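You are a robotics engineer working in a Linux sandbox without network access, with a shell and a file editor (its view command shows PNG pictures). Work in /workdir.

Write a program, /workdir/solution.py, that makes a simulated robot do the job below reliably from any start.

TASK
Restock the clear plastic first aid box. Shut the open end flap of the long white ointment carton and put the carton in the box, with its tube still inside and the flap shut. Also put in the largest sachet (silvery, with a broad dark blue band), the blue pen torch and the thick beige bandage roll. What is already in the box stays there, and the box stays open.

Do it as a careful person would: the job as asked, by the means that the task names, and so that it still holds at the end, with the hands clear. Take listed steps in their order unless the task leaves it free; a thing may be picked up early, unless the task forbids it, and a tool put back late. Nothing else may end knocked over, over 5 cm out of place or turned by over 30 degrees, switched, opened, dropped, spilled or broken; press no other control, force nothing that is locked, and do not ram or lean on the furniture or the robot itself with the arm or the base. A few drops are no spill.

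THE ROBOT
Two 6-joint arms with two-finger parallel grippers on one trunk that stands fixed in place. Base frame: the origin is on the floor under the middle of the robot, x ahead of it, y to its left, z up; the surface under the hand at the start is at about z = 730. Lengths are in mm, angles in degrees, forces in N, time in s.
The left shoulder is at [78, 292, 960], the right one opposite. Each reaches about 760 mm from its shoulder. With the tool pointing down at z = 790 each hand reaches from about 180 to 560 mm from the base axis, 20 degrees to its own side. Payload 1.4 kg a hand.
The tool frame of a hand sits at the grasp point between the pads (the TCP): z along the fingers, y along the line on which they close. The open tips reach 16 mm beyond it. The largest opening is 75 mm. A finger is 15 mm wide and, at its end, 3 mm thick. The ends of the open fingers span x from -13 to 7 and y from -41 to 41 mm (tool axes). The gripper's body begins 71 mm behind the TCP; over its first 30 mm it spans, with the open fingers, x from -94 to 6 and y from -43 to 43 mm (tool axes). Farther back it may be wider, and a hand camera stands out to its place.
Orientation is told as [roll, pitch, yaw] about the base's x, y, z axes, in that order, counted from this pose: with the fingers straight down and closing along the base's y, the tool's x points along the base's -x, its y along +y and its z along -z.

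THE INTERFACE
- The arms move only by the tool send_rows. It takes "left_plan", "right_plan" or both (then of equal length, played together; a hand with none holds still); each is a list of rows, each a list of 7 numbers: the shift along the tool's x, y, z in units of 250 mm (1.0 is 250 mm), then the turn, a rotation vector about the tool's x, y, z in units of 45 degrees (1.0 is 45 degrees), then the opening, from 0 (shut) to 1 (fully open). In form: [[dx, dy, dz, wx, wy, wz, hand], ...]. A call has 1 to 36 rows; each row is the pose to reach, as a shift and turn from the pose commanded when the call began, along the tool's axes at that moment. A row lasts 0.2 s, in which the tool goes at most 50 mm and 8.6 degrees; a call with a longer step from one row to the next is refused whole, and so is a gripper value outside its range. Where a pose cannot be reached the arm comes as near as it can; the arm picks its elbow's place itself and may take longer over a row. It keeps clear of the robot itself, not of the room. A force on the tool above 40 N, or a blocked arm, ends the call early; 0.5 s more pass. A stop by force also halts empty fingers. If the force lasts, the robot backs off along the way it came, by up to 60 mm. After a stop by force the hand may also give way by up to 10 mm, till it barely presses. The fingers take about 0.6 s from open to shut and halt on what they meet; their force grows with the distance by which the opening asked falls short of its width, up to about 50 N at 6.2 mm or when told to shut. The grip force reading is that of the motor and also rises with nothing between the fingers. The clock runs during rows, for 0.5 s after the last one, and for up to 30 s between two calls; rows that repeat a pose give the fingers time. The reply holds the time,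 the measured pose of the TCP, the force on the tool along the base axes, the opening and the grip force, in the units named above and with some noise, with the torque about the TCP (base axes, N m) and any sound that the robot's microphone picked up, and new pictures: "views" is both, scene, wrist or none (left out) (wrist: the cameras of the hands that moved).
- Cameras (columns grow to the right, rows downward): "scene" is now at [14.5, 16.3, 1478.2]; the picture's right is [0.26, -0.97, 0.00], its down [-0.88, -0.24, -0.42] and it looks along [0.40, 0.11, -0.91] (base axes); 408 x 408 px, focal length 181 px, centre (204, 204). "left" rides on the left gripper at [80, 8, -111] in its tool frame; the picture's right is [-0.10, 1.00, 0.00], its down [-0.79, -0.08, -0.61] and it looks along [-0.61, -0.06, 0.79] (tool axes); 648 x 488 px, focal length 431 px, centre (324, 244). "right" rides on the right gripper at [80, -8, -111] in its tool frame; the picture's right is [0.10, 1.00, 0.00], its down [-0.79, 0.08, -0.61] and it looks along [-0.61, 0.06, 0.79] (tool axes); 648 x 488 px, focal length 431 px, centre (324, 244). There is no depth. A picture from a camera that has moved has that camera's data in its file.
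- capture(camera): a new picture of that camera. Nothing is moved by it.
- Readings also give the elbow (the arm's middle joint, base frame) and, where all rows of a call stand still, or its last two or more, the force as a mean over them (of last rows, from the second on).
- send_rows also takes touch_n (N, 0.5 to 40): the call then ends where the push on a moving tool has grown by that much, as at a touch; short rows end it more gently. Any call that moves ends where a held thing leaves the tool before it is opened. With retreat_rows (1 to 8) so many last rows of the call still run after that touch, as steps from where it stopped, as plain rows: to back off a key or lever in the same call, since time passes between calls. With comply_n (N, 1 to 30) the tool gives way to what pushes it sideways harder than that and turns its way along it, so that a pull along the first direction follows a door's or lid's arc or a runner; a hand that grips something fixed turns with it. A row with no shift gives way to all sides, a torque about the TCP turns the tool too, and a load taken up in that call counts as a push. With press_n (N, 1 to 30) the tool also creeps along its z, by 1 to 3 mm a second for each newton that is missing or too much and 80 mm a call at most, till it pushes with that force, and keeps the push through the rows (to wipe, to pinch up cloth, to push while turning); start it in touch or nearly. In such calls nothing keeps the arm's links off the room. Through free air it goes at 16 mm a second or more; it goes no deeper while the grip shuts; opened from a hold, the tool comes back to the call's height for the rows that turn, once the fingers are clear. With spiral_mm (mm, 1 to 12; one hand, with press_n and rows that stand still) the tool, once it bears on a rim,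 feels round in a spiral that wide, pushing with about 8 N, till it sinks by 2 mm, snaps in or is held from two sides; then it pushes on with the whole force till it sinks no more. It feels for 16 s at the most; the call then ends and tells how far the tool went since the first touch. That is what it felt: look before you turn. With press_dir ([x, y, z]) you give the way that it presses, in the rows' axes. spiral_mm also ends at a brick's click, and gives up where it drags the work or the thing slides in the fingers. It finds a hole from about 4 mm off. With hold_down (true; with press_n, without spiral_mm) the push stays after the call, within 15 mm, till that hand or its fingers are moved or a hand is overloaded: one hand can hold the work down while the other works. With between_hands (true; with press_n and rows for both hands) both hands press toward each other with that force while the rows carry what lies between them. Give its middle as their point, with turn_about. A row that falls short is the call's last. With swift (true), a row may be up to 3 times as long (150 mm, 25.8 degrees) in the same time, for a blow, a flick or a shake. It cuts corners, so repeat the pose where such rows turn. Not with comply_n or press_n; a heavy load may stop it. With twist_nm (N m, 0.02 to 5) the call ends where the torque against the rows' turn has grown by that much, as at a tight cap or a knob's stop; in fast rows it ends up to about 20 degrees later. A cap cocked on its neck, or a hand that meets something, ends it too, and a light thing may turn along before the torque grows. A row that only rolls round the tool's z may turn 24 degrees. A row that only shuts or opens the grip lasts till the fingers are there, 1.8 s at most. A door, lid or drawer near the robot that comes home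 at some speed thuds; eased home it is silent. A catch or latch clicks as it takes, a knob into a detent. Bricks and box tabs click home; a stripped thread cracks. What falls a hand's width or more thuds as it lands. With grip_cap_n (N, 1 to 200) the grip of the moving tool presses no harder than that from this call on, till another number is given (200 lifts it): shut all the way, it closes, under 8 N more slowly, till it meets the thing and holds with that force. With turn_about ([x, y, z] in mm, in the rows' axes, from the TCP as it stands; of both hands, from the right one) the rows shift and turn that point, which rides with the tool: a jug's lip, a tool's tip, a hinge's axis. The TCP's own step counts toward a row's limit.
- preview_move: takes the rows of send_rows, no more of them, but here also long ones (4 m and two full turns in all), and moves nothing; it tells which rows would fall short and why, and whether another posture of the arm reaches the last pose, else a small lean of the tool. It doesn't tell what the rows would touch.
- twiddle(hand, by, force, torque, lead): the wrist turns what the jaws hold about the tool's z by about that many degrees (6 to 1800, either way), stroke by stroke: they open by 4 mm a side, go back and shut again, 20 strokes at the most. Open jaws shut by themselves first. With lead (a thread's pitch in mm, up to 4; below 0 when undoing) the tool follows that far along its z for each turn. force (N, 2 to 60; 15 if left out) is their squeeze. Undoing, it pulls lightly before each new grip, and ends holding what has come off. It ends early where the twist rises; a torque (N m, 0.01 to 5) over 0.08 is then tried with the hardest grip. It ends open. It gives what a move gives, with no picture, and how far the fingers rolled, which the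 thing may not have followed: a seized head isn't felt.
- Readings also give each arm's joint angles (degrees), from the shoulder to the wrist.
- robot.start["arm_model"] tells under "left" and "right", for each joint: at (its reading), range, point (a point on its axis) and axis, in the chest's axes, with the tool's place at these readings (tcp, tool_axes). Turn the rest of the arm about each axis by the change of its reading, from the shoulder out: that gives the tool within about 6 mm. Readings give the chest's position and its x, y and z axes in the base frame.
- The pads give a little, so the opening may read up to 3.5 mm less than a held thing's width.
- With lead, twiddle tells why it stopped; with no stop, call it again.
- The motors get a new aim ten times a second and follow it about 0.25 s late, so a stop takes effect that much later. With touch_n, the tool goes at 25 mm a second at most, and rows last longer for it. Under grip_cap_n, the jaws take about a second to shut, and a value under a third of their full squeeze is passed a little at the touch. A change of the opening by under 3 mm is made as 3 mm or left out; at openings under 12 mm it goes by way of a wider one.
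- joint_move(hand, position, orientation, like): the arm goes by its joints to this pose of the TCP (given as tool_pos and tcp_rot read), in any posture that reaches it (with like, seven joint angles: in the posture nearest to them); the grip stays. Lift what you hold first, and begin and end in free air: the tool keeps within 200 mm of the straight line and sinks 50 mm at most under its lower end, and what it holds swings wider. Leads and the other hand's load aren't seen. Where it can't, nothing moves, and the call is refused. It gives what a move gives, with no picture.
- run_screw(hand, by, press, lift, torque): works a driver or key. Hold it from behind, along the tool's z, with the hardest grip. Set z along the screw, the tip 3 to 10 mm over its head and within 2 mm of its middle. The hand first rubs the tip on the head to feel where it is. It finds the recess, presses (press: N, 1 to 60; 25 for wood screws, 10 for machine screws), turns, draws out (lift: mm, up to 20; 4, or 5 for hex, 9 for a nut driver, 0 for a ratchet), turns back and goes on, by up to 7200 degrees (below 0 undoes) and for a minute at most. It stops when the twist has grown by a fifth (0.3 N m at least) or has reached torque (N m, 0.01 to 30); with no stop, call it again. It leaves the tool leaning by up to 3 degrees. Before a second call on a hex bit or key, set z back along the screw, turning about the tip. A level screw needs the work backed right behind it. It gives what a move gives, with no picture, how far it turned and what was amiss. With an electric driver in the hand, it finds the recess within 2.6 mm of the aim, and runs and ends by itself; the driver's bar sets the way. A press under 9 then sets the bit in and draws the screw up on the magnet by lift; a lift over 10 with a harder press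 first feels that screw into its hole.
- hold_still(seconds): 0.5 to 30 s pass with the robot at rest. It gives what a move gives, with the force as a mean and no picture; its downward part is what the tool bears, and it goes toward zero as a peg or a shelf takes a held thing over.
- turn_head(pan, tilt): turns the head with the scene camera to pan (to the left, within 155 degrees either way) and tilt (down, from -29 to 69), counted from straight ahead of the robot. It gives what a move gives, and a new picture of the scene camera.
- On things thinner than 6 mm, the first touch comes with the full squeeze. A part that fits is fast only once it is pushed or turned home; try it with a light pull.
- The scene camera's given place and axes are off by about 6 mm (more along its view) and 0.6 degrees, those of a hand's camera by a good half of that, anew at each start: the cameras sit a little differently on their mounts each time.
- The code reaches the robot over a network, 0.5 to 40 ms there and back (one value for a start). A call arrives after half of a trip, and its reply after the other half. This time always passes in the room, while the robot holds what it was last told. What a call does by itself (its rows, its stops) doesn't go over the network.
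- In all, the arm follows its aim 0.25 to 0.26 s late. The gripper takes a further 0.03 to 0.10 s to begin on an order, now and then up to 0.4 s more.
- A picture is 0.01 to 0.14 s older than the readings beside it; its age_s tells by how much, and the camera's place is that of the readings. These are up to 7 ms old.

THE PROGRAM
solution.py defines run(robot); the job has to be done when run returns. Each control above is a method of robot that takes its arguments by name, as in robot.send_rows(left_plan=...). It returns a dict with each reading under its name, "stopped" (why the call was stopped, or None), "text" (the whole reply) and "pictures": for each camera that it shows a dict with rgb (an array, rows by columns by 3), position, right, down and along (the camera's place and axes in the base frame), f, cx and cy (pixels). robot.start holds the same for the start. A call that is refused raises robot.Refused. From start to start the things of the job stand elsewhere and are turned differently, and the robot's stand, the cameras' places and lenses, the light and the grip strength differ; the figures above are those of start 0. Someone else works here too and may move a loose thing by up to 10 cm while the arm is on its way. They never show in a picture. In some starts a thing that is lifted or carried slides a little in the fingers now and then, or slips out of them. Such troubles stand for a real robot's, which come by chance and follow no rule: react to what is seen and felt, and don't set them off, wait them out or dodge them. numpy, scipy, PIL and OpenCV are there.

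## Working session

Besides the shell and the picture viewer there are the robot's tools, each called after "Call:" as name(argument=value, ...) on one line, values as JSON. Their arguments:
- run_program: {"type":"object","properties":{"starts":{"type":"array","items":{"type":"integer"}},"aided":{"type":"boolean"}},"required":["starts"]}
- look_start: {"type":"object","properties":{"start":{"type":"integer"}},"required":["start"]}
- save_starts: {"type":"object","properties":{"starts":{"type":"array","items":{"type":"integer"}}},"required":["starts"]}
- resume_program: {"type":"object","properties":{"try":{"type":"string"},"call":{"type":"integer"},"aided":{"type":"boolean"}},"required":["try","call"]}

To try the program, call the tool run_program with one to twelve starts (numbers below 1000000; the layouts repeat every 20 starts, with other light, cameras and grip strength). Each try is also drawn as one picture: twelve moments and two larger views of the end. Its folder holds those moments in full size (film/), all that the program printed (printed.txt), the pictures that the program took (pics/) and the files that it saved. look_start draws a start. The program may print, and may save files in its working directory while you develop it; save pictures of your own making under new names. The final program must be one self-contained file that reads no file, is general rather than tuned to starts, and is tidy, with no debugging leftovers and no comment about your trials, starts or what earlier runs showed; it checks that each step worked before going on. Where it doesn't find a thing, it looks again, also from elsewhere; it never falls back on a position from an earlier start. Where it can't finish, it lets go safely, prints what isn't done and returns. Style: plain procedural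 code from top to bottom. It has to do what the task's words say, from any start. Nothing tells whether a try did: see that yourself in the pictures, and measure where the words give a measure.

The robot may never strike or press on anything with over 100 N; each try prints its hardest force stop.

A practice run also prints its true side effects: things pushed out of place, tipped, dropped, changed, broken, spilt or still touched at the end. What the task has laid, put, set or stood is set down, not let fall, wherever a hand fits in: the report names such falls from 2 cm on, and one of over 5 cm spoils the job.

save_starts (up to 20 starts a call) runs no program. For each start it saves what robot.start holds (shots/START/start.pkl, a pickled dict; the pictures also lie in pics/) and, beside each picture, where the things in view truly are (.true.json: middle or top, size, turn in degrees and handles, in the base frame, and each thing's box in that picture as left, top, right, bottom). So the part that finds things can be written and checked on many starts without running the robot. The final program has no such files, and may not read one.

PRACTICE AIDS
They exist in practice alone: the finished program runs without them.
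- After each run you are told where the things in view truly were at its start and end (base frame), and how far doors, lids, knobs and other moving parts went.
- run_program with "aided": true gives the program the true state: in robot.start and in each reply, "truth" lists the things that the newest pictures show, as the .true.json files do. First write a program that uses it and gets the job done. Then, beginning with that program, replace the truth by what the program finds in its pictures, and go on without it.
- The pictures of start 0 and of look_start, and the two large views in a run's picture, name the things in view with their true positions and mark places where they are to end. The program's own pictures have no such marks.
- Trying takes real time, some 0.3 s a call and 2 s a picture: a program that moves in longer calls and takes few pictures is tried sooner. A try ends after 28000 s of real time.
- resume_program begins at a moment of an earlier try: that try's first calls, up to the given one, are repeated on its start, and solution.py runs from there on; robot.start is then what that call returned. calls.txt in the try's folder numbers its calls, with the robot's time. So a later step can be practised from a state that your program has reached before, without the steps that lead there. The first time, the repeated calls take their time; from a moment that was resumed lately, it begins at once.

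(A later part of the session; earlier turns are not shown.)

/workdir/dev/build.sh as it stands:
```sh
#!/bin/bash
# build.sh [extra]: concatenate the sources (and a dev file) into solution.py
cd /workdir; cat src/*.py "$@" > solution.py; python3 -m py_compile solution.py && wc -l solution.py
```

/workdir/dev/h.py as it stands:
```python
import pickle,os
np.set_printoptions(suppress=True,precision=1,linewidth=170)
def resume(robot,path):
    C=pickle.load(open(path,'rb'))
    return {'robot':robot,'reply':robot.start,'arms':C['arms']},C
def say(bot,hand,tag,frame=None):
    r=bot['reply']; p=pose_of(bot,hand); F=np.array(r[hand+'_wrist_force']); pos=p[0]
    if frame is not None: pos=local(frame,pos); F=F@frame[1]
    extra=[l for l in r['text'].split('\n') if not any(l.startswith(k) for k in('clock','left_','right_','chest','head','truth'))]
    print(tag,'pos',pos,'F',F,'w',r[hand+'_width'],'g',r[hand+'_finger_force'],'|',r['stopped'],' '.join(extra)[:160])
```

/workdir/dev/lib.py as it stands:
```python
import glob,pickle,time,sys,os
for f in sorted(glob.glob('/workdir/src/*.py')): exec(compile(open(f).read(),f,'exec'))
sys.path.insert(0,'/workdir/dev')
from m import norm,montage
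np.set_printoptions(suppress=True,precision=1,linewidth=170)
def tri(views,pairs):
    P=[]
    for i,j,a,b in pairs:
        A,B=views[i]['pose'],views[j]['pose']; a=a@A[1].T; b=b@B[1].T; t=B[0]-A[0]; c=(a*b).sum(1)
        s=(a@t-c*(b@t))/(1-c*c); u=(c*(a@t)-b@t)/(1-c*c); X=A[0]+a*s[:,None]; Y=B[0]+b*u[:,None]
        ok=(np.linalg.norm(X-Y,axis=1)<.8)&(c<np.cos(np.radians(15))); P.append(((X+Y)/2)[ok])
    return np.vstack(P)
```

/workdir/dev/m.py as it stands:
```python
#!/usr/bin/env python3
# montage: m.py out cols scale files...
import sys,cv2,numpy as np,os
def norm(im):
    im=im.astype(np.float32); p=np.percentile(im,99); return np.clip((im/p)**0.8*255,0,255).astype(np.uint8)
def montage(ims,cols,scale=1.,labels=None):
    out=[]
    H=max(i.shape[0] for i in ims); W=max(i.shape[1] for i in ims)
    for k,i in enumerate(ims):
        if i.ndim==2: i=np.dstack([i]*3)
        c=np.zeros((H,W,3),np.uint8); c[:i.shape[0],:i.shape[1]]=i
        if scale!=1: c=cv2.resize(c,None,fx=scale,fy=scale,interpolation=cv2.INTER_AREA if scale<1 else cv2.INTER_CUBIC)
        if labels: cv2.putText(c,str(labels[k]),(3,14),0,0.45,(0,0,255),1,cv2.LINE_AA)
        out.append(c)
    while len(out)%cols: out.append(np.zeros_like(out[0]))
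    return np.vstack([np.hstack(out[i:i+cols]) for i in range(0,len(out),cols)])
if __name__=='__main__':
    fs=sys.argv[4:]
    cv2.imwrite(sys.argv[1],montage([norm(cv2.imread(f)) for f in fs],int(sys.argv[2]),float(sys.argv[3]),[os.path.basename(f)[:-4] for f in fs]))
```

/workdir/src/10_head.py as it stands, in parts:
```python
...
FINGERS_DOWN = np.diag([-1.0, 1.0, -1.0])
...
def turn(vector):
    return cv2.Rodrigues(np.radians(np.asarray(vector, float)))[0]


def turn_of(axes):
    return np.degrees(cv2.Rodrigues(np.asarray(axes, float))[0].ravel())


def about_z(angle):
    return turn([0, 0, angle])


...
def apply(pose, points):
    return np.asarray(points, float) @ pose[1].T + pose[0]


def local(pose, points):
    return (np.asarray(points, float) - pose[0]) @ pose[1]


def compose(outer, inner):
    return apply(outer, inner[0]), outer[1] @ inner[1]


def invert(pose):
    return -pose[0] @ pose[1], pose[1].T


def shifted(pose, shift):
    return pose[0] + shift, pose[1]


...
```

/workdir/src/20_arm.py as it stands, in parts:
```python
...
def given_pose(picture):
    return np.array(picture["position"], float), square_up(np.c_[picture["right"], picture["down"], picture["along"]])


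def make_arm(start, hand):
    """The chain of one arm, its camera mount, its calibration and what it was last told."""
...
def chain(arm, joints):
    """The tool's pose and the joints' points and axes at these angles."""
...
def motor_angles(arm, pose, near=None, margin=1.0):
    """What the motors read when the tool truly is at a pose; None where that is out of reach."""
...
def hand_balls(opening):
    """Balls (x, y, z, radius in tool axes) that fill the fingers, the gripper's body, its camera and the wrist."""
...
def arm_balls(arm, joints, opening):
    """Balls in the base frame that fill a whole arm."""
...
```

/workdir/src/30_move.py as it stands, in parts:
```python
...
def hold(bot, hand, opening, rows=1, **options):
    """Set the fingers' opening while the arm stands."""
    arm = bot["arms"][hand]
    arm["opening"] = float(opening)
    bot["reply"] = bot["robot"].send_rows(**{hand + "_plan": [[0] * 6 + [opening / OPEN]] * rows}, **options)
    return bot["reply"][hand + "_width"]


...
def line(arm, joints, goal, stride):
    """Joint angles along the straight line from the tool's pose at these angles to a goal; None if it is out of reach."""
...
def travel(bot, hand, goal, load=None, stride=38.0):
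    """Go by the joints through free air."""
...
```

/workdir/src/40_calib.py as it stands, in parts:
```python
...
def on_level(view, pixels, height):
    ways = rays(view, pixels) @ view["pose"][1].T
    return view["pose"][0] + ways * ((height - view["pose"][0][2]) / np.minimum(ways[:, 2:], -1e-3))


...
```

View /workdir/dev/a.png

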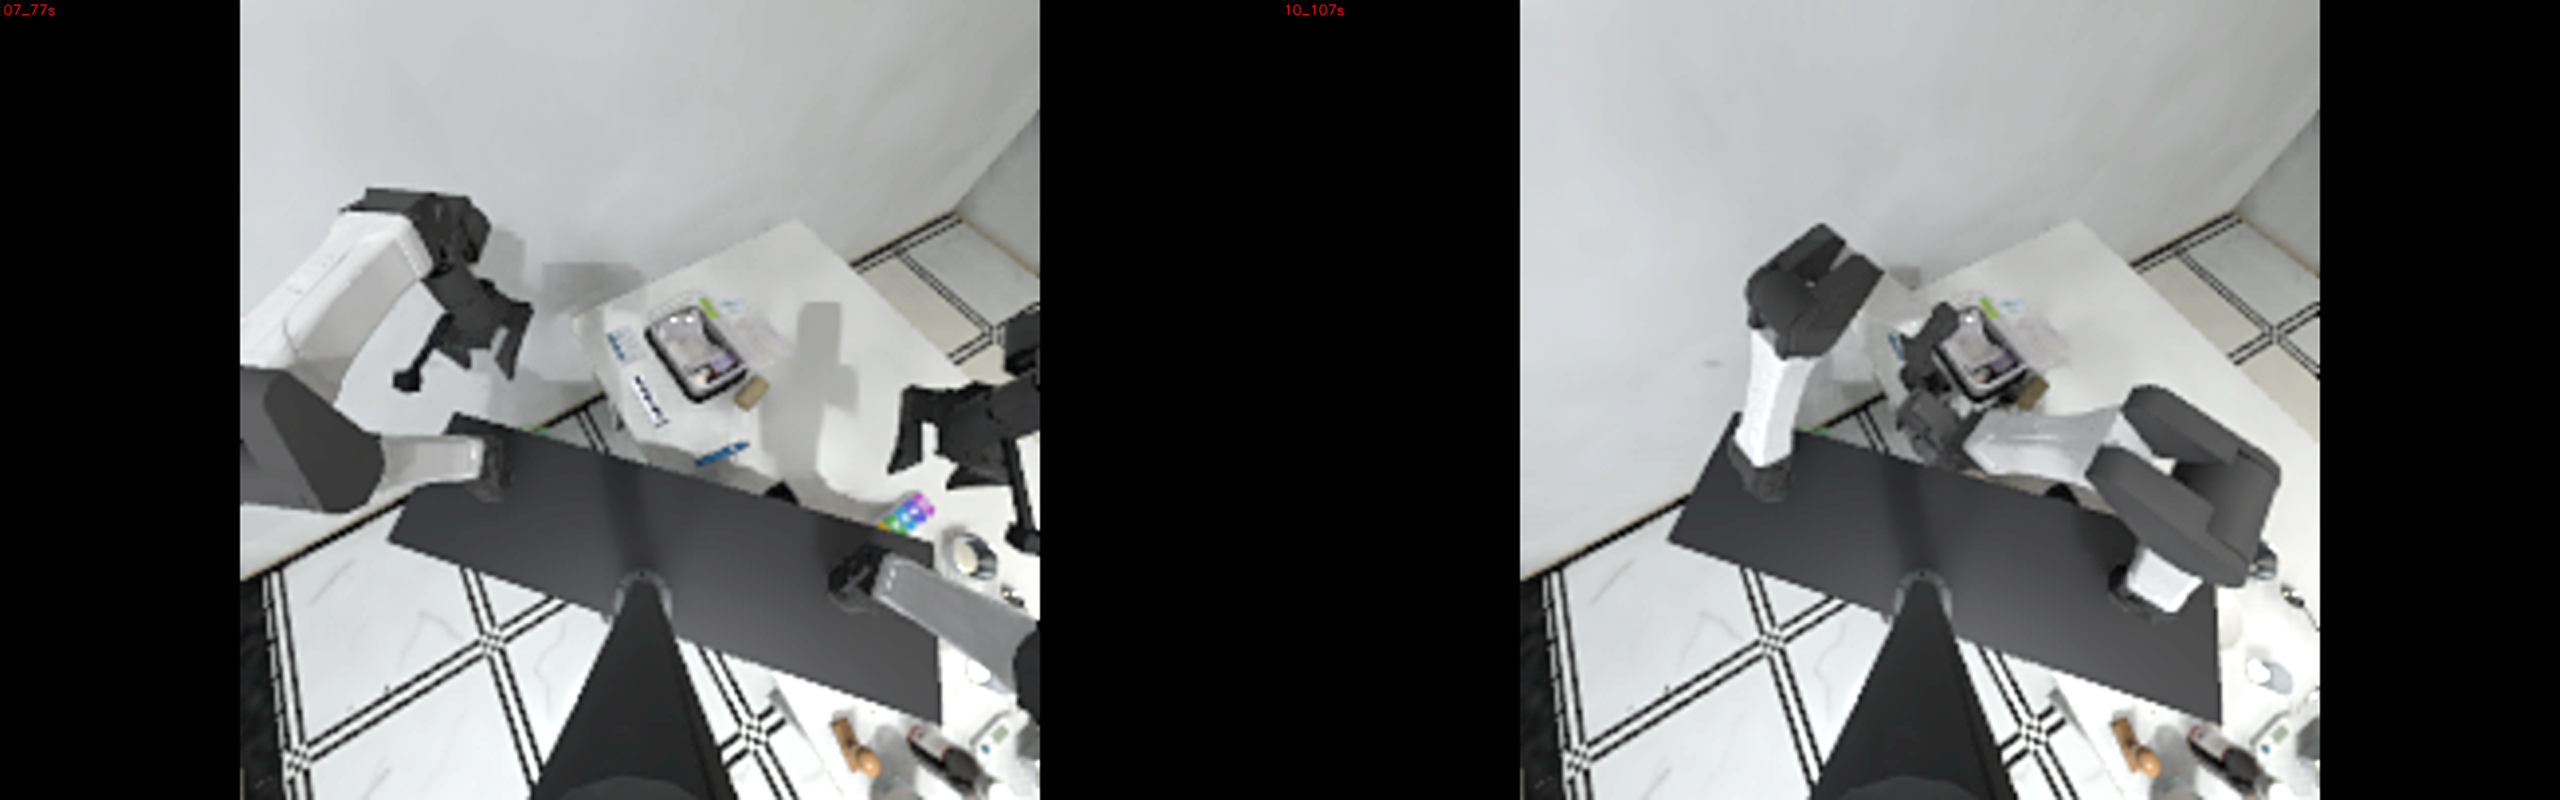

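```bash
cd /workdir && cat > dev/t20.py <<'E'
exec(open('dev/lib.py').read())
import re
C=pickle.load(open('runs/008_start0/cal.pkl','rb')); st=C['start']; arm=make_arm(st,'right')
pic=st['pictures']['scene']; v=dict(pic,pose=given_pose(pic))
px=(np.array([[455,412],[388,540],[932,543],[941,724]])-[240,0])*408/800
for z in(880,900,920): print(z,on_level(v,px,z)[:,:2].round().tolist())
print(arm['points'])
B=[]
for poses,t in pickle.load(open('runs/010_start0/log.pkl','rb')):
    m=re.search(r"\(row (\d): the arm would meet the robot's body; short by ([\d.]+) mm and ([\d.]+)",t)
    if not m or int(m[1])<3: continue
    p=shifted(poses[int(m[1])-1],[float(m[2]),0,0]); q=motor_angles(arm,p,margin=0)
    if q is None: continue
    B.append((p,q,arm_balls(arm,q,75)))
print(len(B))
def gap(b,xf,z0,z1):
    d=np.linalg.norm(np.c_[np.maximum(b[:,0]-xf,0),np.maximum(np.maximum(z0-b[:,2],b[:,2]-z1),0)],axis=1)-b[:,3]
    return d
res=[]
for xf in range(100,160,5):
  for z1 in range(880,930,5):
    for z0 in range(600,z1,10):
        g=[np.r_[gap(b,xf,z0,z1)[:-15],gap(b,xf,z0,z1)[-3:]].min() for p,q,b in B]; res.append((np.std(g),np.mean(g),xf,z0,z1))
res.sort(); print(np.array(res[:12]))
_,_,xf,z0,z1=res[0]
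for p,q,b in B:
    g=gap(b,xf,z0,z1); g[-15:-3]=999; k=g.argmin(); print(p[0],round(g[k],1),k-len(b),local(p,b[k,:3]),b[k])
E
python3 dev/t20.py
```

```text
880 [[167.0, 405.0], [-58.0, 404.0], [159.0, -419.0], [-69.0, -414.0]]
900 [[162.0, 392.0], [-55.0, 391.0], [154.0, -404.0], [-66.0, -400.0]]
920 [[157.0, 379.0], [-53.0, 378.0], [149.0, -390.0], [-64.0, -386.0]]
[[  60.  -300.1  919.1]
 [  75.  -286.9  960. ]
 [ 112.4 -254.3 1219.3]
 [ 301.8  -88.7 1237.7]
 [ 331.8  -62.5 1163.9]
 [ 301.9  -88.2 1128.4]]
38
[[ 12.8   4.4 155.  780.  880. ]
 [ 12.8   4.4 155.  770.  880. ]
 [ 12.8   4.4 155.  790.  880. ]
 [ 12.8   4.3 155.  600.  880. ]
 [ 12.8   4.3 155.  610.  880. ]
 [ 12.8   4.3 155.  620.  880. ]
 [ 12.8   4.3 155.  630.  880. ]
 [ 12.8   4.3 155.  640.  880. ]
 [ 12.8   4.3 155.  650.  880. ]
 [ 12.8   4.3 155.  660.  880. ]
 [ 12.8   4.3 155.  670.  880. ]
 [ 12.8   4.3 155.  680.  880. ]]
[ 216.  -254.5  878.8] 36.5 -147 [  7.   50.2 -20. ] [ 190.3 -207.5  889.1    0. ]
[ 194.  -317.8  764.3] -22.0 -17 [  94.  -14. -113.] [ 129.9 -390.1  875.9   22. ]
[189.  -34.  805.3] 7.2 -69 [  7.  -63.5 -70. ] [ 162.2 -103.7  863.6    0. ]
[ 234.  -196.6  820.3] 0.0 -91 [-55.5  60.4 -50. ] [ 154.8 -178.3  871.5    0. ]
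[229.  -84.2 794.9] 6.9 -57 [  7.   63.5 -70. ] [161.9 -55.6 855.4   0. ]
[ 242.  -265.4  814.8] 4.1 -57 [  7.   63.5 -70. ] [ 159.1 -236.6  850.6    0. ]
[ 224.  -156.   775.8] -22.0 -17 [  94.  -14. -113.] [ 129.8 -105.6  877.7   22. ]
[290.  -41.  775.9] 16.0 -43 [-80.  29. -86.] [186.   -4.8 826.   15. ]
[ 229.  -147.2  841.1] 0.0 -111 [-48.  58. -40.] [ 153.  -170.1  872.1    0. ]
[216.   -4.2 822.1] 0.7 -99 [  7.   60.4 -50. ] [155.7   5.7 871.8   0. ]
[256.   81.6 768.1] 28.0 -43 [-80.  29. -86.] [198.   53.8 870.5  15. ]
[ 259.  -123.6  781. ] 13.1 -47 [-70.5  63.5 -70. ] [168.1 -93.6 849.8   0. ]
[ 188.  -109.5  889. ] 0.0 -165 [  7.  -46.2 -10. ] [ 151.8 -138.   876.2    0. ]
[ 279.  -181.9  811.7] 19.3 -47 [-70.5  63.5 -70. ] [ 174.3 -161.9  862.1    0. ]
[ 163.  -226.1  882.7] 0.0 -190 [  7.  -37.5  16. ] [ 138.5 -257.5  871.5    0. ]
[240.  -78.  830.9] 0.0 -71 [-63.   62.8 -60. ] [149.7 -43.  877.    0. ]
[ 199.  -152.5  871.8] 2.2 -159 [  7.   46.2 -10. ] [ 153.8 -140.9  882.2    0. ]
[239.  -92.4 837.1] 0.0 -71 [-63.   62.8 -60. ] [150.9 -47.1 878.3   0. ]
[ 237.  -325.7  801.6] 5.0 -59 [-70.5 -63.5 -70. ] [ 160.  -402.2  847.8    0. ]
[147.  -27.9 891.3] 0.0 -190 [  7.  -37.5  16. ] [136.3 -52.7 860.    0. ]
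[ 193.  -166.3  811.6] 2.2 -17 [  94.  -14. -113.] [ 145.4 -271.   904.2   22. ]
[ 236.  -197.2  786.8] 7.1 -47 [-70.5  63.5 -70. ] [ 162.1 -164.8  872.8    0. ]
[207.   19.3 848.5] 0.0 -127 [-40.5  54.3 -30. ] [151.3 -18.5 879.4   0. ]
[176.   40.1 783.3] 4.8 -173 [  7.  -42.7  -0. ] [159.8   0.  780.3   0. ]
[ 223.  -258.2  806.3] 5.5 -71 [-63.   62.8 -60. ] [ 160.5 -203.   873.8    0. ]
[239.  -84.3 746. ] 14.0 -47 [-70.5  63.5 -70. ] [169.  -62.5 838.3   0. ]
[ 219.  -192.5  774.1] 8.9 -79 [  7.   62.8 -60. ] [ 163.9 -154.5  829.9    0. ]
[ 244.  -253.8  805.2] 5.9 -69 [  7.  -63.5 -70. ] [ 160.9 -275.1  845.3    0. ]
[ 164.  -160.1  880.4] 1.3 -184 [-6.  37.5 16. ] [ 149.  -121.7  881.3    0. ]
[194.  -57.3 822. ] 3.9 -69 [  7.  -63.5 -70. ] [ 158.9 -125.7  877.5    0. ]
[236.  -24.3 816.4] -22.0 -16 [  94.   14. -113.] [ 139.5 -116.5  879.4   22. ]
[ 139.  -251.3  894.3] 7.9 -184 [-6.  37.5 16. ] [ 101.6 -235.3  887.9    0. ]
[ 273.  -165.8  795.5] 22.6 -47 [-70.5  63.5 -70. ] [ 177.6 -174.1  864.3    0. ]
[ 225.  -150.5  828.9] -8.9 -17 [  94.  -14. -113.] [105.3 -92.5 893.1  22. ]
[179.   -9.9 877. ] 1.0 -189 [  7.  -40.5  16. ] [156.  -43.8 860.6   0. ]
[269.  -28.3 790.6] 12.8 -47 [-70.5  63.5 -70. ] [167.8  16.8 830.7   0. ]
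[ 247.  -161.7  756.4] -22.0 -16 [  94.   14. -113.] [ 151.1 -189.5  865.2   22. ]
[253.  -77.9 764. ] 26.6 -47 [-70.5  63.5 -70. ] [181.6 -85.8 857.5   0. ]
```

```bash
cd /workdir && cat > dev/x5.py <<'E'
def run(robot):
    bot,C=resume(robot,'/workdir/runs/008_start0/cal.pkl')
    h='right'; arm=bot['arms'][h]; rng=np.random.default_rng(1); log=[]
    travel(bot,h,motor_angles(arm,(np.array([330,-100,900.]),FINGERS_DOWN)))
    for opening in(75,0):
      hold(bot,h,opening)
      base=chain(arm,arm['told'])[0]
      def rows_for(poses):
        return [np.r_[s[0]/250,turn_of(s[1])/45,opening/75].tolist() for s in [compose(invert(base),p) for p in poses]]
      for k in range(220):
        y=rng.uniform(-200,150); z=rng.uniform(742,800) if k%3 else rng.uniform(800,900); yaw=rng.uniform(-110,110)+np.degrees(np.arctan2(y+300,200))
        axes=turn(np.r_[rng.uniform(-28,28,2),0])@about_z(yaw)@FINGERS_DOWN
        a=(np.array([340,y,z]),axes); q=motor_angles(arm,a)
        if q is None: continue
        poses=[a]+[(np.array([x,y,z]),axes) for x in(280,240,200,160,120)]
        r=robot.preview_move(right_plan=rows_for(poses)); log.append((poses,r['text'],opening))
    pickle.dump(log,open('log.pkl','wb'))
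E
dev/build.sh dev/h.py dev/x5.py
```

```text
707 solution.py
```

Call:
resume_program(try="008_start0", call=52)

```text
start 0: the program ran to its end; ended at 91 s after 363 calls; force stops 0; side effects: none; picture: runs/011_start0/film.png
truly, at the start (base frame, mm): carton flap middle [283.0, 47.0, 758.0], turned to 100.0 degrees (shut 0.0, open 150.0); ointment carton middle [334.0, 96.0, 742.0], turned -136.0 degrees; first aid box middle [492.0, 18.0, 770.0], turned -44.0 degrees; rehydration salts sachet middle [469.0, 187.0, 732.0]; pen torch middle [257.0, -93.0, 738.0], turned -53.0 degrees; crepe bandage middle [409.0, -129.0, 750.0]; torch key middle [271.0, -112.0, 748.0], slid to -0.0 (shut 0.0, open 2.0); surgical tape roll middle [402.0, -6.0, 757.0], turned 45.0 degrees; blister pack middle [198.0, -226.0, 732.0], turned -45.0 degrees; bottle cap middle [432.0, -15.0, 750.0], turned 46.0 degrees; antiseptic bottle middle [460.0, -43.0, 750.0], turned 46.0 degrees; gauze bandage middle [467.0, 51.0, 751.0]; gauze swab middle [480.0, 18.0, 757.0], its own corners [[437.0, -2.0, 769.0], [500.0, -26.0, 751.0], [525.0, 37.0, 750.0], [463.0, 62.0, 771.0]], 100% lying open; clear plastic bag middle [502.0, 35.0, 761.0]; first aid lid middle [492.0, 18.0, 736.0], turned 136.0 degrees; cotton wool roll middle [547.0, 71.0, 753.0]
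truly, at the end (base frame, mm): carton flap middle [283.0, 47.0, 758.0], turned to 100.0 degrees (shut 0.0, open 150.0); ointment carton middle [334.0, 96.0, 742.0], turned -136.0 degrees; first aid box middle [492.0, 18.0, 770.0], turned -44.0 degrees; rehydration salts sachet middle [469.0, 187.0, 732.0]; pen torch middle [257.0, -93.0, 738.0], turned -53.0 degrees; crepe bandage middle [409.0, -129.0, 750.0]; surgical tape roll middle [402.0, -6.0, 757.0], turned 45.0 degrees; bottle cap middle [432.0, -15.0, 750.0], turned 46.0 degrees; antiseptic bottle middle [460.0, -43.0, 750.0], turned 46.0 degrees; gauze swab middle [480.0, 18.0, 757.0], its own corners [[437.0, -2.0, 769.0], [500.0, -26.0, 751.0], [525.0, 37.0, 750.0], [463.0, 62.0, 771.0]], 100% lying open; blister pack middle [198.0, -226.0, 732.0], turned -45.0 degrees; gauze bandage middle [467.0, 51.0, 751.0]; clear plastic bag middle [502.0, 35.0, 761.0]; first aid lid middle [492.0, 18.0, 736.0], turned 136.0 degrees; gauze swab middle [551.0, -146.0, 732.0], its own corners [[503.0, -159.0, 734.0], [564.0, -194.0, 731.0], [598.0, -133.0, 732.0], [537.0, -98.0, 732.0]], 100% lying open; plaster strip middle [559.0, -103.0, 731.0], its own corners [[481.0, -120.0, 731.0], [542.0, -180.0, 731.0], [636.0, -87.0, 731.0], [575.0, -26.0, 730.0]], 100% lying open
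truly, parts that move: carton flap turns from 0 (shut) to 150 (open) degrees: 100 at the start, 100 to 100 on the way, 100 at the end; torch key slides from 0 (shut) to 2 (open) mm: -0 at the start, -0 to -0 on the way, -0 at the end; Wednesday lid turns from 0 (shut) to 125 (open) degrees: -0 at the start, -0 to -0 on the way, -0 at the end; Thursday lid turns from 0 (shut) to 125 (open) degrees: -0 at the start, -0 to -0 on the way, -0 at the end; Friday lid turns from 0 (shut) to 125 (open) degrees: -0 at the start, -0 to -0 on the way, -0 at the end; Saturday lid turns from 0 (shut) to 125 (open) degrees: -0 at the start, -0 to -0 on the way, -0 at the end; Sunday lid turns from 0 (shut) to 125 (open) degrees: -0 at the start, -0 to -0 on the way, -0 at the end
```

```bash
cd /workdir && cat > dev/t21.py <<'E'
exec(open('dev/lib.py').read())
import re
from scipy.optimize import least_squares
C=pickle.load(open('runs/008_start0/cal.pkl','rb')); st=C['start']; arm=make_arm(st,'right')
B=[]
for poses,t,op in pickle.load(open('runs/011_start0/log.pkl','rb')):
    m=re.search(r"\(row (\d): the arm would meet the robot's body; short by ([\d.]+) mm and ([\d.]+)",t)
    if not m or int(m[1])<2 or float(m[3])>0: continue
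    p=shifted(poses[int(m[1])-1],[float(m[2]),0,0]); q=motor_angles(arm,p,margin=0)
    if q is not None: B.append((p,q,op))
print(len(B)); pickle.dump(B,open('dev/plate.pkl','wb'))
# carve: cells in tool frame that are inside the plate in a boundary pose cannot be part of the hand
for z0,z1 in((870,900),):
    g=np.mgrid[-130:131:3,-120:121:3,-260:21:20].transpose(1,2,3,0).astype(float)
    ims=[]
    for o in(75,0):
        free=np.zeros(g.shape[:3])
        for p,q,op in B:
            if op!=o: continue
            w=apply(p,g); free+=(w[...,0]<157)&(w[...,2]>z0)&(w[...,2]<z1)
        ims+=[cv2.resize((np.minimum(free[:,:,k],3)*80).astype(np.uint8),None,fx=2.3,fy=2.3,interpolation=0) for k in range(g.shape[2])][1:]
    cv2.imwrite('dev/a.png',montage(ims,7,1,list(range(-240,21,20))*2))
E
python3 dev/t21.py
```

```text
339
```

View /workdir/dev/a.png

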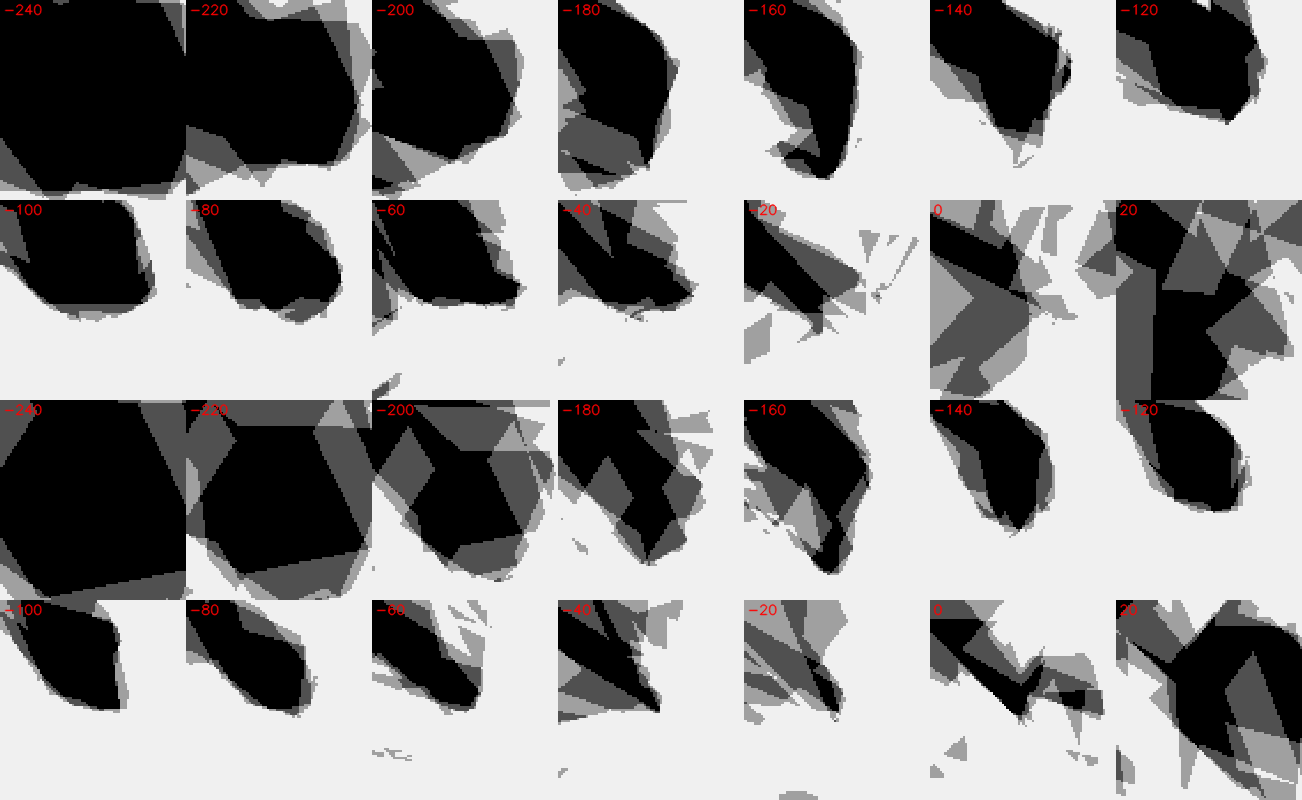

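```bash
cd /workdir && cat > dev/t22.py <<'E'
exec(open('dev/lib.py').read())
from scipy.optimize import least_squares
C=pickle.load(open('runs/008_start0/cal.pkl','rb')); arm=make_arm(C['start'],'right')
B=pickle.load(open('dev/plate.pkl','rb'))
P=np.array([b[0][0] for b in B]); R=np.array([b[0][1] for b in B]); O=np.array([b[2] for b in B])
fing={o:hand_balls(o) for o in(0,75)}; nf=len(fing[0])-20-4-3-4
Fw=np.array([apply(b[0],fing[b[2]][:nf,:3]) for b in B])
L=np.array([chain(arm,b[1])[1] for b in B])
def dist(w,xf,z0,z1):
    d=np.stack([w[...,0]-xf,np.maximum(z0-w[...,2],w[...,2]-z1)],-1)
    return np.linalg.norm(np.maximum(d,0),axis=-1)+np.minimum(d.max(-1),0)
def parts(x):
    xf,z0,z1,m,bx0,bx1,by,bz0,bz1,r,rw,rl=x
    body=np.array([(a,b,c) for a in np.linspace(bx0,bx1,6) for b in np.linspace(-by,by,5) for c in np.linspace(bz0,bz1,5)])
    W=lambda p:np.einsum('nij,kj->nki',R,p)+P[:,None]
    wr=np.array([(-44.5,0,z) for z in np.linspace(-110,-166,5)])
    link=np.stack([L[:,4]+(L[:,3]-L[:,4])*t for t in np.linspace(0,1,4)],1)
    return np.c_[dist(Fw,xf,z0,z1).min(1)-m,dist(W(body),xf,z0,z1).min(1)-r,dist(W(wr),xf,z0,z1).min(1)-rw,dist(link,xf,z0,z1).min(1)-rl]
for z0,z1 in((850,900),(820,890),(870,905)):
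    x0=np.array([157,z0,z1,3,-80,-8,29,-86,-100,18,40,40.])
    s=least_squares(lambda x:np.r_[parts(x).min(1),(x-x0)*.05],x0,loss='soft_l1',f_scale=1.5); g=parts(s.x)
    print(s.x,np.percentile(g.min(1),[1,5,25,50,75,95,99]),np.bincount(g.argmin(1)))
E
python3 dev/t22.py
```

```text
[ 195.5  792.2  878.7  -27.2 -131.4   97.     8.   -98.  -131.9  -28.4    4.7    6.8] [-12.1  -6.5  -3.2  -0.1   3.3  13.4  19.2] [221 102  16]
[ 174.5  785.7  868.3   -9.7 -122.1  100.5    0.1 -125.7 -106.6   -8.8   29.7   29.9] [-16.   -4.8  -1.5  -0.3   3.4  15.6  21.3] [229  88  22]
[ 178.3  784.6  871.7  -13.4 -101.5   89.    -2.1 -112.7 -145.9   -5.9   27.7    0.2] [-15.9  -6.9  -1.7  -0.2   3.   14.2  20.2] [224  88  27]
```

```bash
cd /workdir && cat >> dev/t22.py <<'E'
x=np.array([155,800,880,0,-80,-8,29,-86,-100,15,38,40.]); g=parts(x).min(1)
roll=np.array([np.degrees(np.arctan2(-r[1,0],-r[0,0])) for r in R])
img=np.full((800,1500,3),255,np.uint8)
feat=[('yaw',roll,-100,180),('z',P[:,2],740,900),('y',P[:,1],-200,150),('zx',R[:,0,2],-.5,.5),('q3',np.array([b[1][3] for b in B]),-40,90),('x',P[:,0],120,320)]
for k,(n,f,a,b) in enumerate(feat):
    ox,oy=(k%3)*500,(k//3)*400+250
    cv2.line(img,(ox,oy),(ox+480,oy),(0,0,0)); cv2.putText(img,f'{n} {a}..{b}',(ox+5,oy-230),0,.6,(0,0,0))
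    for ff,gg,o in zip(f,g,O): cv2.circle(img,(int(ox+(ff-a)/(b-a)*480),int(oy-gg*5)),2,(255,0,0) if o else (0,0,255),-1)
cv2.imwrite('dev/a.png',img)
E
python3 dev/t22.py >/dev/null
```

```text
(no output)
```

View /workdir/dev/a.png

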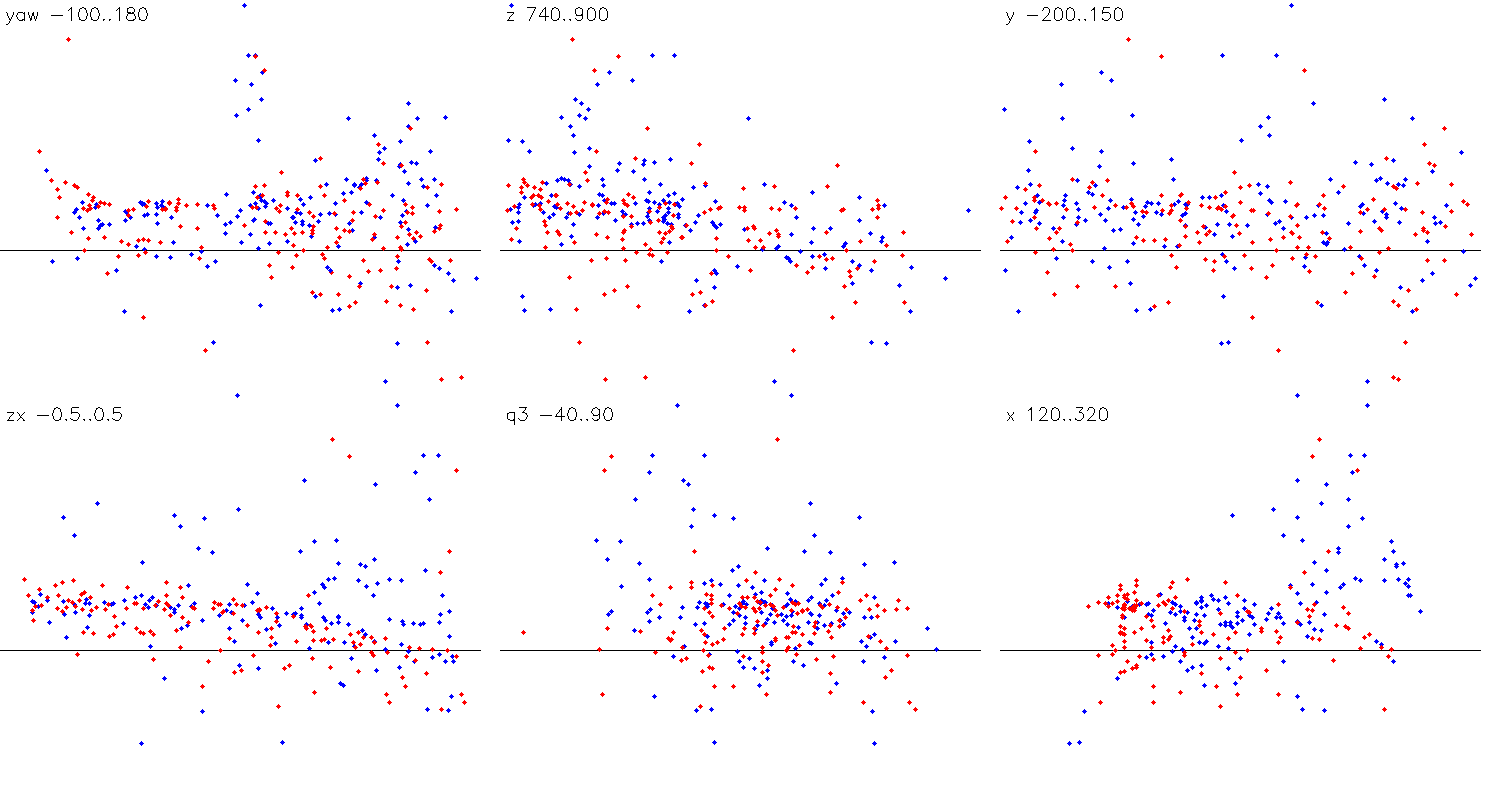

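```bash
cd /workdir && cat > dev/t23.py <<'E'
exec(open('dev/lib.py').read())
B=pickle.load(open('dev/plate.pkl','rb'))
fing={o:hand_balls(o) for o in(0,75)}; nf=len(fing[0])-20-4-3-4
Fw=np.array([apply(b[0],fing[b[2]][:nf,:3]) for b in B])
for z0,z1 in((700,880),(700,870),(700,860),(700,850),(780,860),(800,860),(820,860),(840,860)):
    ins=np.minimum(np.minimum(164-Fw[...,0],z1-Fw[...,2]),Fw[...,2]-z0).max(1); print(z0,z1,np.percentile(ins,[25,50,75,90,95,99,100]))
z0,z1=int(sys.argv[1]),int(sys.argv[2])
g=np.mgrid[-130:131:2,-120:121:2,-160:-19:20].transpose(1,2,3,0).astype(float); ims=[]
for o in(75,0):
    free=np.zeros(g.shape[:3])
    for p,q,op in B:
        if op!=o: continue
        w=apply(p,g); free+=(w[...,0]<162)&(w[...,2]>z0)&(w[...,2]<z1)
    for k in range(g.shape[2]):
        im=cv2.cvtColor(cv2.resize((np.minimum(free[:,:,k],3)*60+60).astype(np.uint8),None,fx=3,fy=3,interpolation=0),cv2.COLOR_GRAY2BGR)
        for b in fing[o]:
            dz=abs(b[2]-g[0,0,k,2])
            if dz<=b[3]+.1: cv2.circle(im,(int((b[1]+120)*1.5),int((b[0]+130)*1.5)),max(1,int(1.5*np.sqrt(max(b[3]**2-dz**2,0)))),(0,0,255),1)
        ims.append(im)
cv2.imwrite('dev/a.png',montage(ims,4,.9,list(range(-160,-19,20))*2))
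E
python3 dev/t23.py 790 860
```

```text
700 880 [-19.5  -0.8   3.8   7.9  10.6  16.7  19.5]
700 870 [-19.5  -1.    2.8   5.1   7.9  13.7  19.5]
700 860 [-19.8  -1.7   1.    3.7   5.9  13.7  19.5]
700 850 [-19.8  -4.7   0.    2.8   5.9  13.7  19.5]
780 860 [-19.8  -2.    0.7   2.6   3.2   4.    8.7]
800 860 [-19.8  -3.5   0.2   1.7   2.6   3.8   4. ]
820 860 [-20.8  -5.9  -0.3   1.4   2.6   3.8   4. ]
840 860 [-26.1 -10.5  -0.8   1.1   2.2   3.6   4. ]
```

View /workdir/dev/a.png

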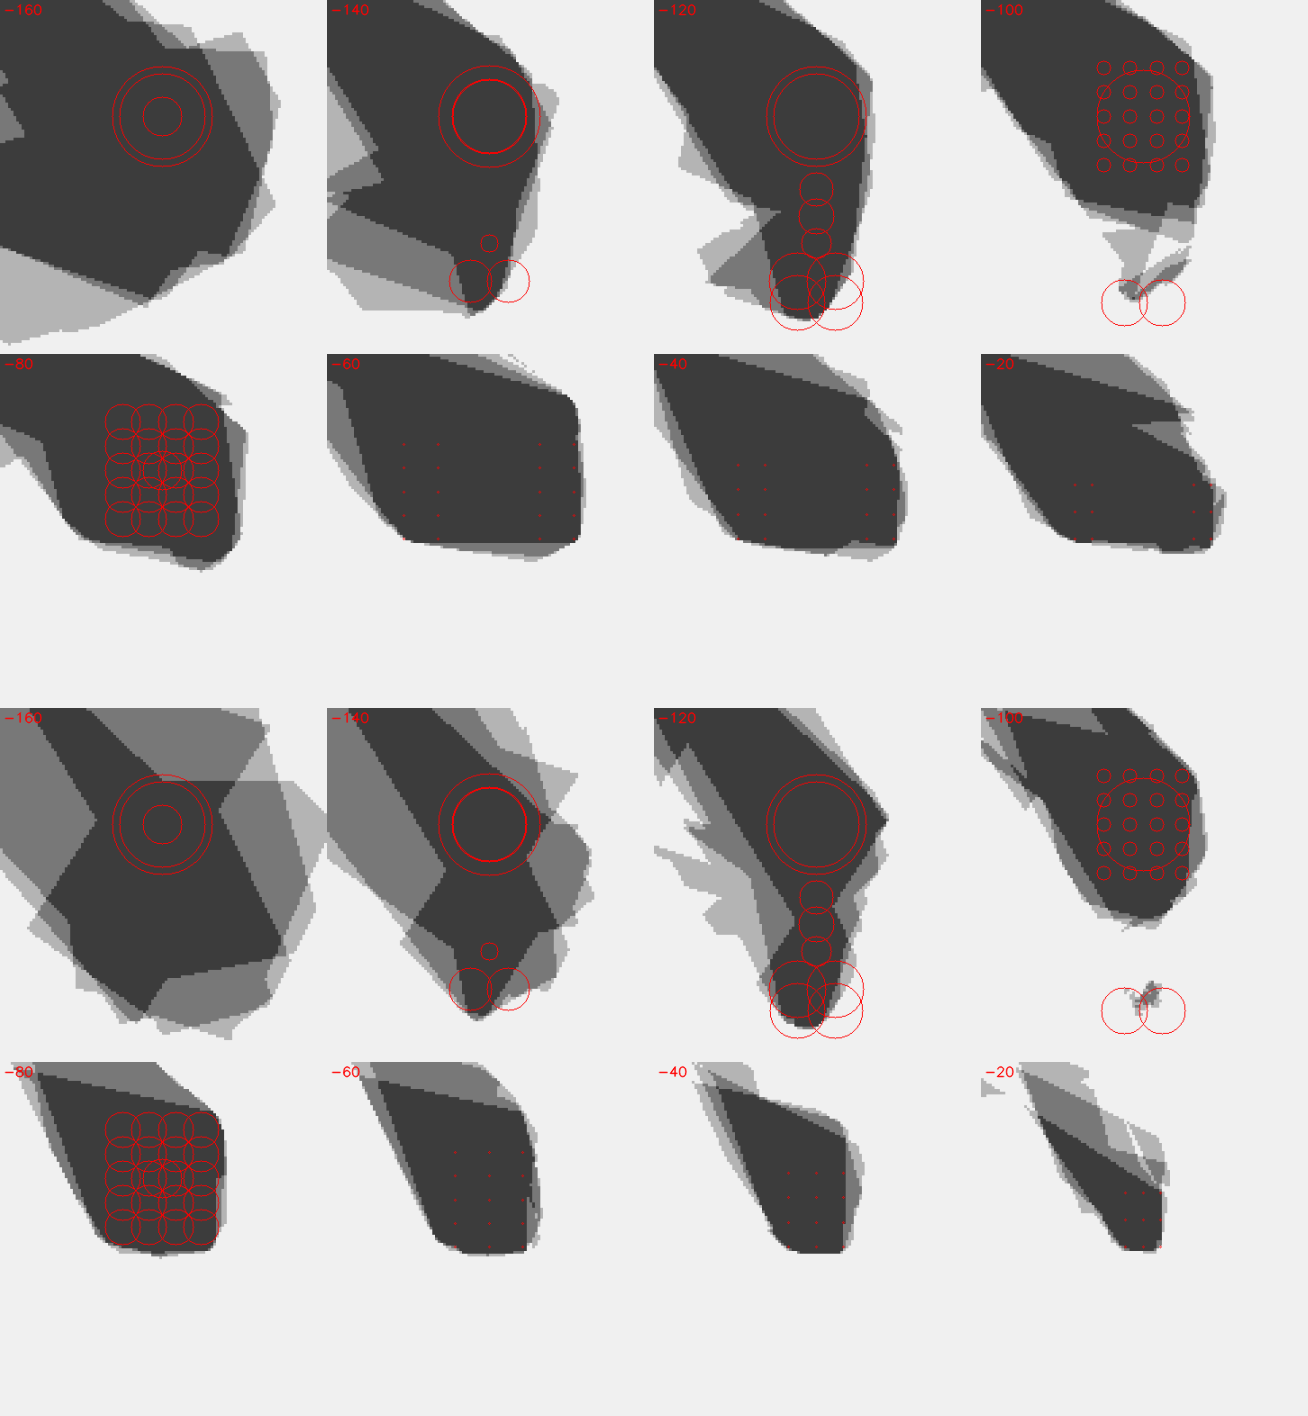

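```bash
cd /workdir && cat > dev/t24.py <<'E'
exec(open('dev/lib.py').read())
from scipy.optimize import least_squares
B=pickle.load(open('dev/plate.pkl','rb'))
P=np.array([b[0][0] for b in B]); R=np.array([b[0][1] for b in B]); O=np.array([b[2] for b in B])
def hb(opening,x):
    b40,b55,b70,cx,cz,cr,cy,by=x; balls=[]
    for z, side in itertools.product((16, 8, 0, -10, -20, -30, -40, -50, -60, -70), (-1, 1)):
        thick = np.interp(-z, [-16, 2, 38, 63], [3, 5.5, 20, 26]); back=np.interp(-z,[-16,20,40,55,70],[-6,-33,b40,b55,b70])
        for xx in np.linspace(7, back, 2 + (16 - z) // 20):
            balls += [(xx, side * opening / 2, z, 0), (xx, side * (opening / 2 + thick), z, 0)]
    balls += [(xx, y, -86, 15) for xx in np.linspace(-80, -8, 5) for y in np.linspace(-by,by,4)]
    balls += [(-44, 0, z, 38) for z in (-115, -140, -166, -195)]
    balls += [(xx, 0, z, 14) for xx, z in ((10, -115), (30, -122), (50, -128))]
    balls += [(cx, cy*b-4, cz,cr) for b in (-1, 1)]
    return np.array(balls)
def res(x,detail=False):
    xf,z0,z1=x[:3]; H={o:hb(o,x[3:]) for o in(0,75)}; H=np.array([H[o] for o in O])
    w=np.einsum('nij,nkj->nki',R,H[...,:3])+P[:,None]
    d=np.stack([w[...,0]-xf,np.maximum(z0-w[...,2],w[...,2]-z1)],-1)
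    g=np.linalg.norm(np.maximum(d,0),axis=-1)+np.minimum(d.max(-1),0)-H[...,3]
    return (g.min(1),H[np.arange(len(g)),g.argmin(1)]) if detail else g.min(1)
x0=np.array([163,790,860,-55,-85,-90,86,-123,20,3,29.])
s=least_squares(lambda x:np.r_[res(x),(x-x0)*.03],x0,loss='soft_l1',f_scale=1); g,h=res(s.x,True)
print(s.x,np.percentile(g,[0,1,5,25,50,75,95,99,100]))
for k in np.argsort(-g)[:10]: print(g[k].round(1),h[k],O[k],P[k],R[k,0])
E
python3 dev/t24.py
```

```text
[ 162.8  790.   860.9  -59.4  -93.7  -92.9   85.5 -125.6   17.    -0.    29.1] [-11.5  -7.5  -4.   -1.4   0.1   1.2   3.7   6.   27. ]
27.0 [ 7.  37.5 16.   0. ] 75 [ 184.  -173.7  896.3] [-0.8 -0.7 -0. ]
6.3 [-80.   29.1 -86.   15. ] 0 [ 198.  -147.5  748. ] [ 0.4 -0.8 -0.4]
6.1 [  85.5   -4.  -125.6   17. ] 0 [ 253.  -106.   764.2] [-0.5  0.9  0.2]
6.1 [ -8.  -29.1 -86.   15. ] 0 [ 177.  -121.6  769.1] [-0.3  0.9 -0.3]
6.0 [ -8.  -29.1 -86.   15. ] 0 [ 193.  -174.7  784.4] [-0.4  0.9 -0.1]
5.6 [ -8.  -29.1 -86.   15. ] 0 [223.    1.4 812. ] [-0.6  0.7  0.4]
5.6 [ -8.  -29.1 -86.   15. ] 0 [ 192.  -132.3  748. ] [-0.5  0.9 -0.2]
5.5 [-80.   29.1 -86.   15. ] 0 [214.   11.8 754.1] [ 0.5 -0.8 -0.4]
5.1 [ -8.   29.1 -86.   15. ] 0 [ 177.  -170.9  742.8] [-0.5 -0.8 -0.3]
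5.0 [ -8.   29.1 -86.   15. ] 0 [ 186.  -115.6  782.4] [-0.4 -0.9 -0.2]
```

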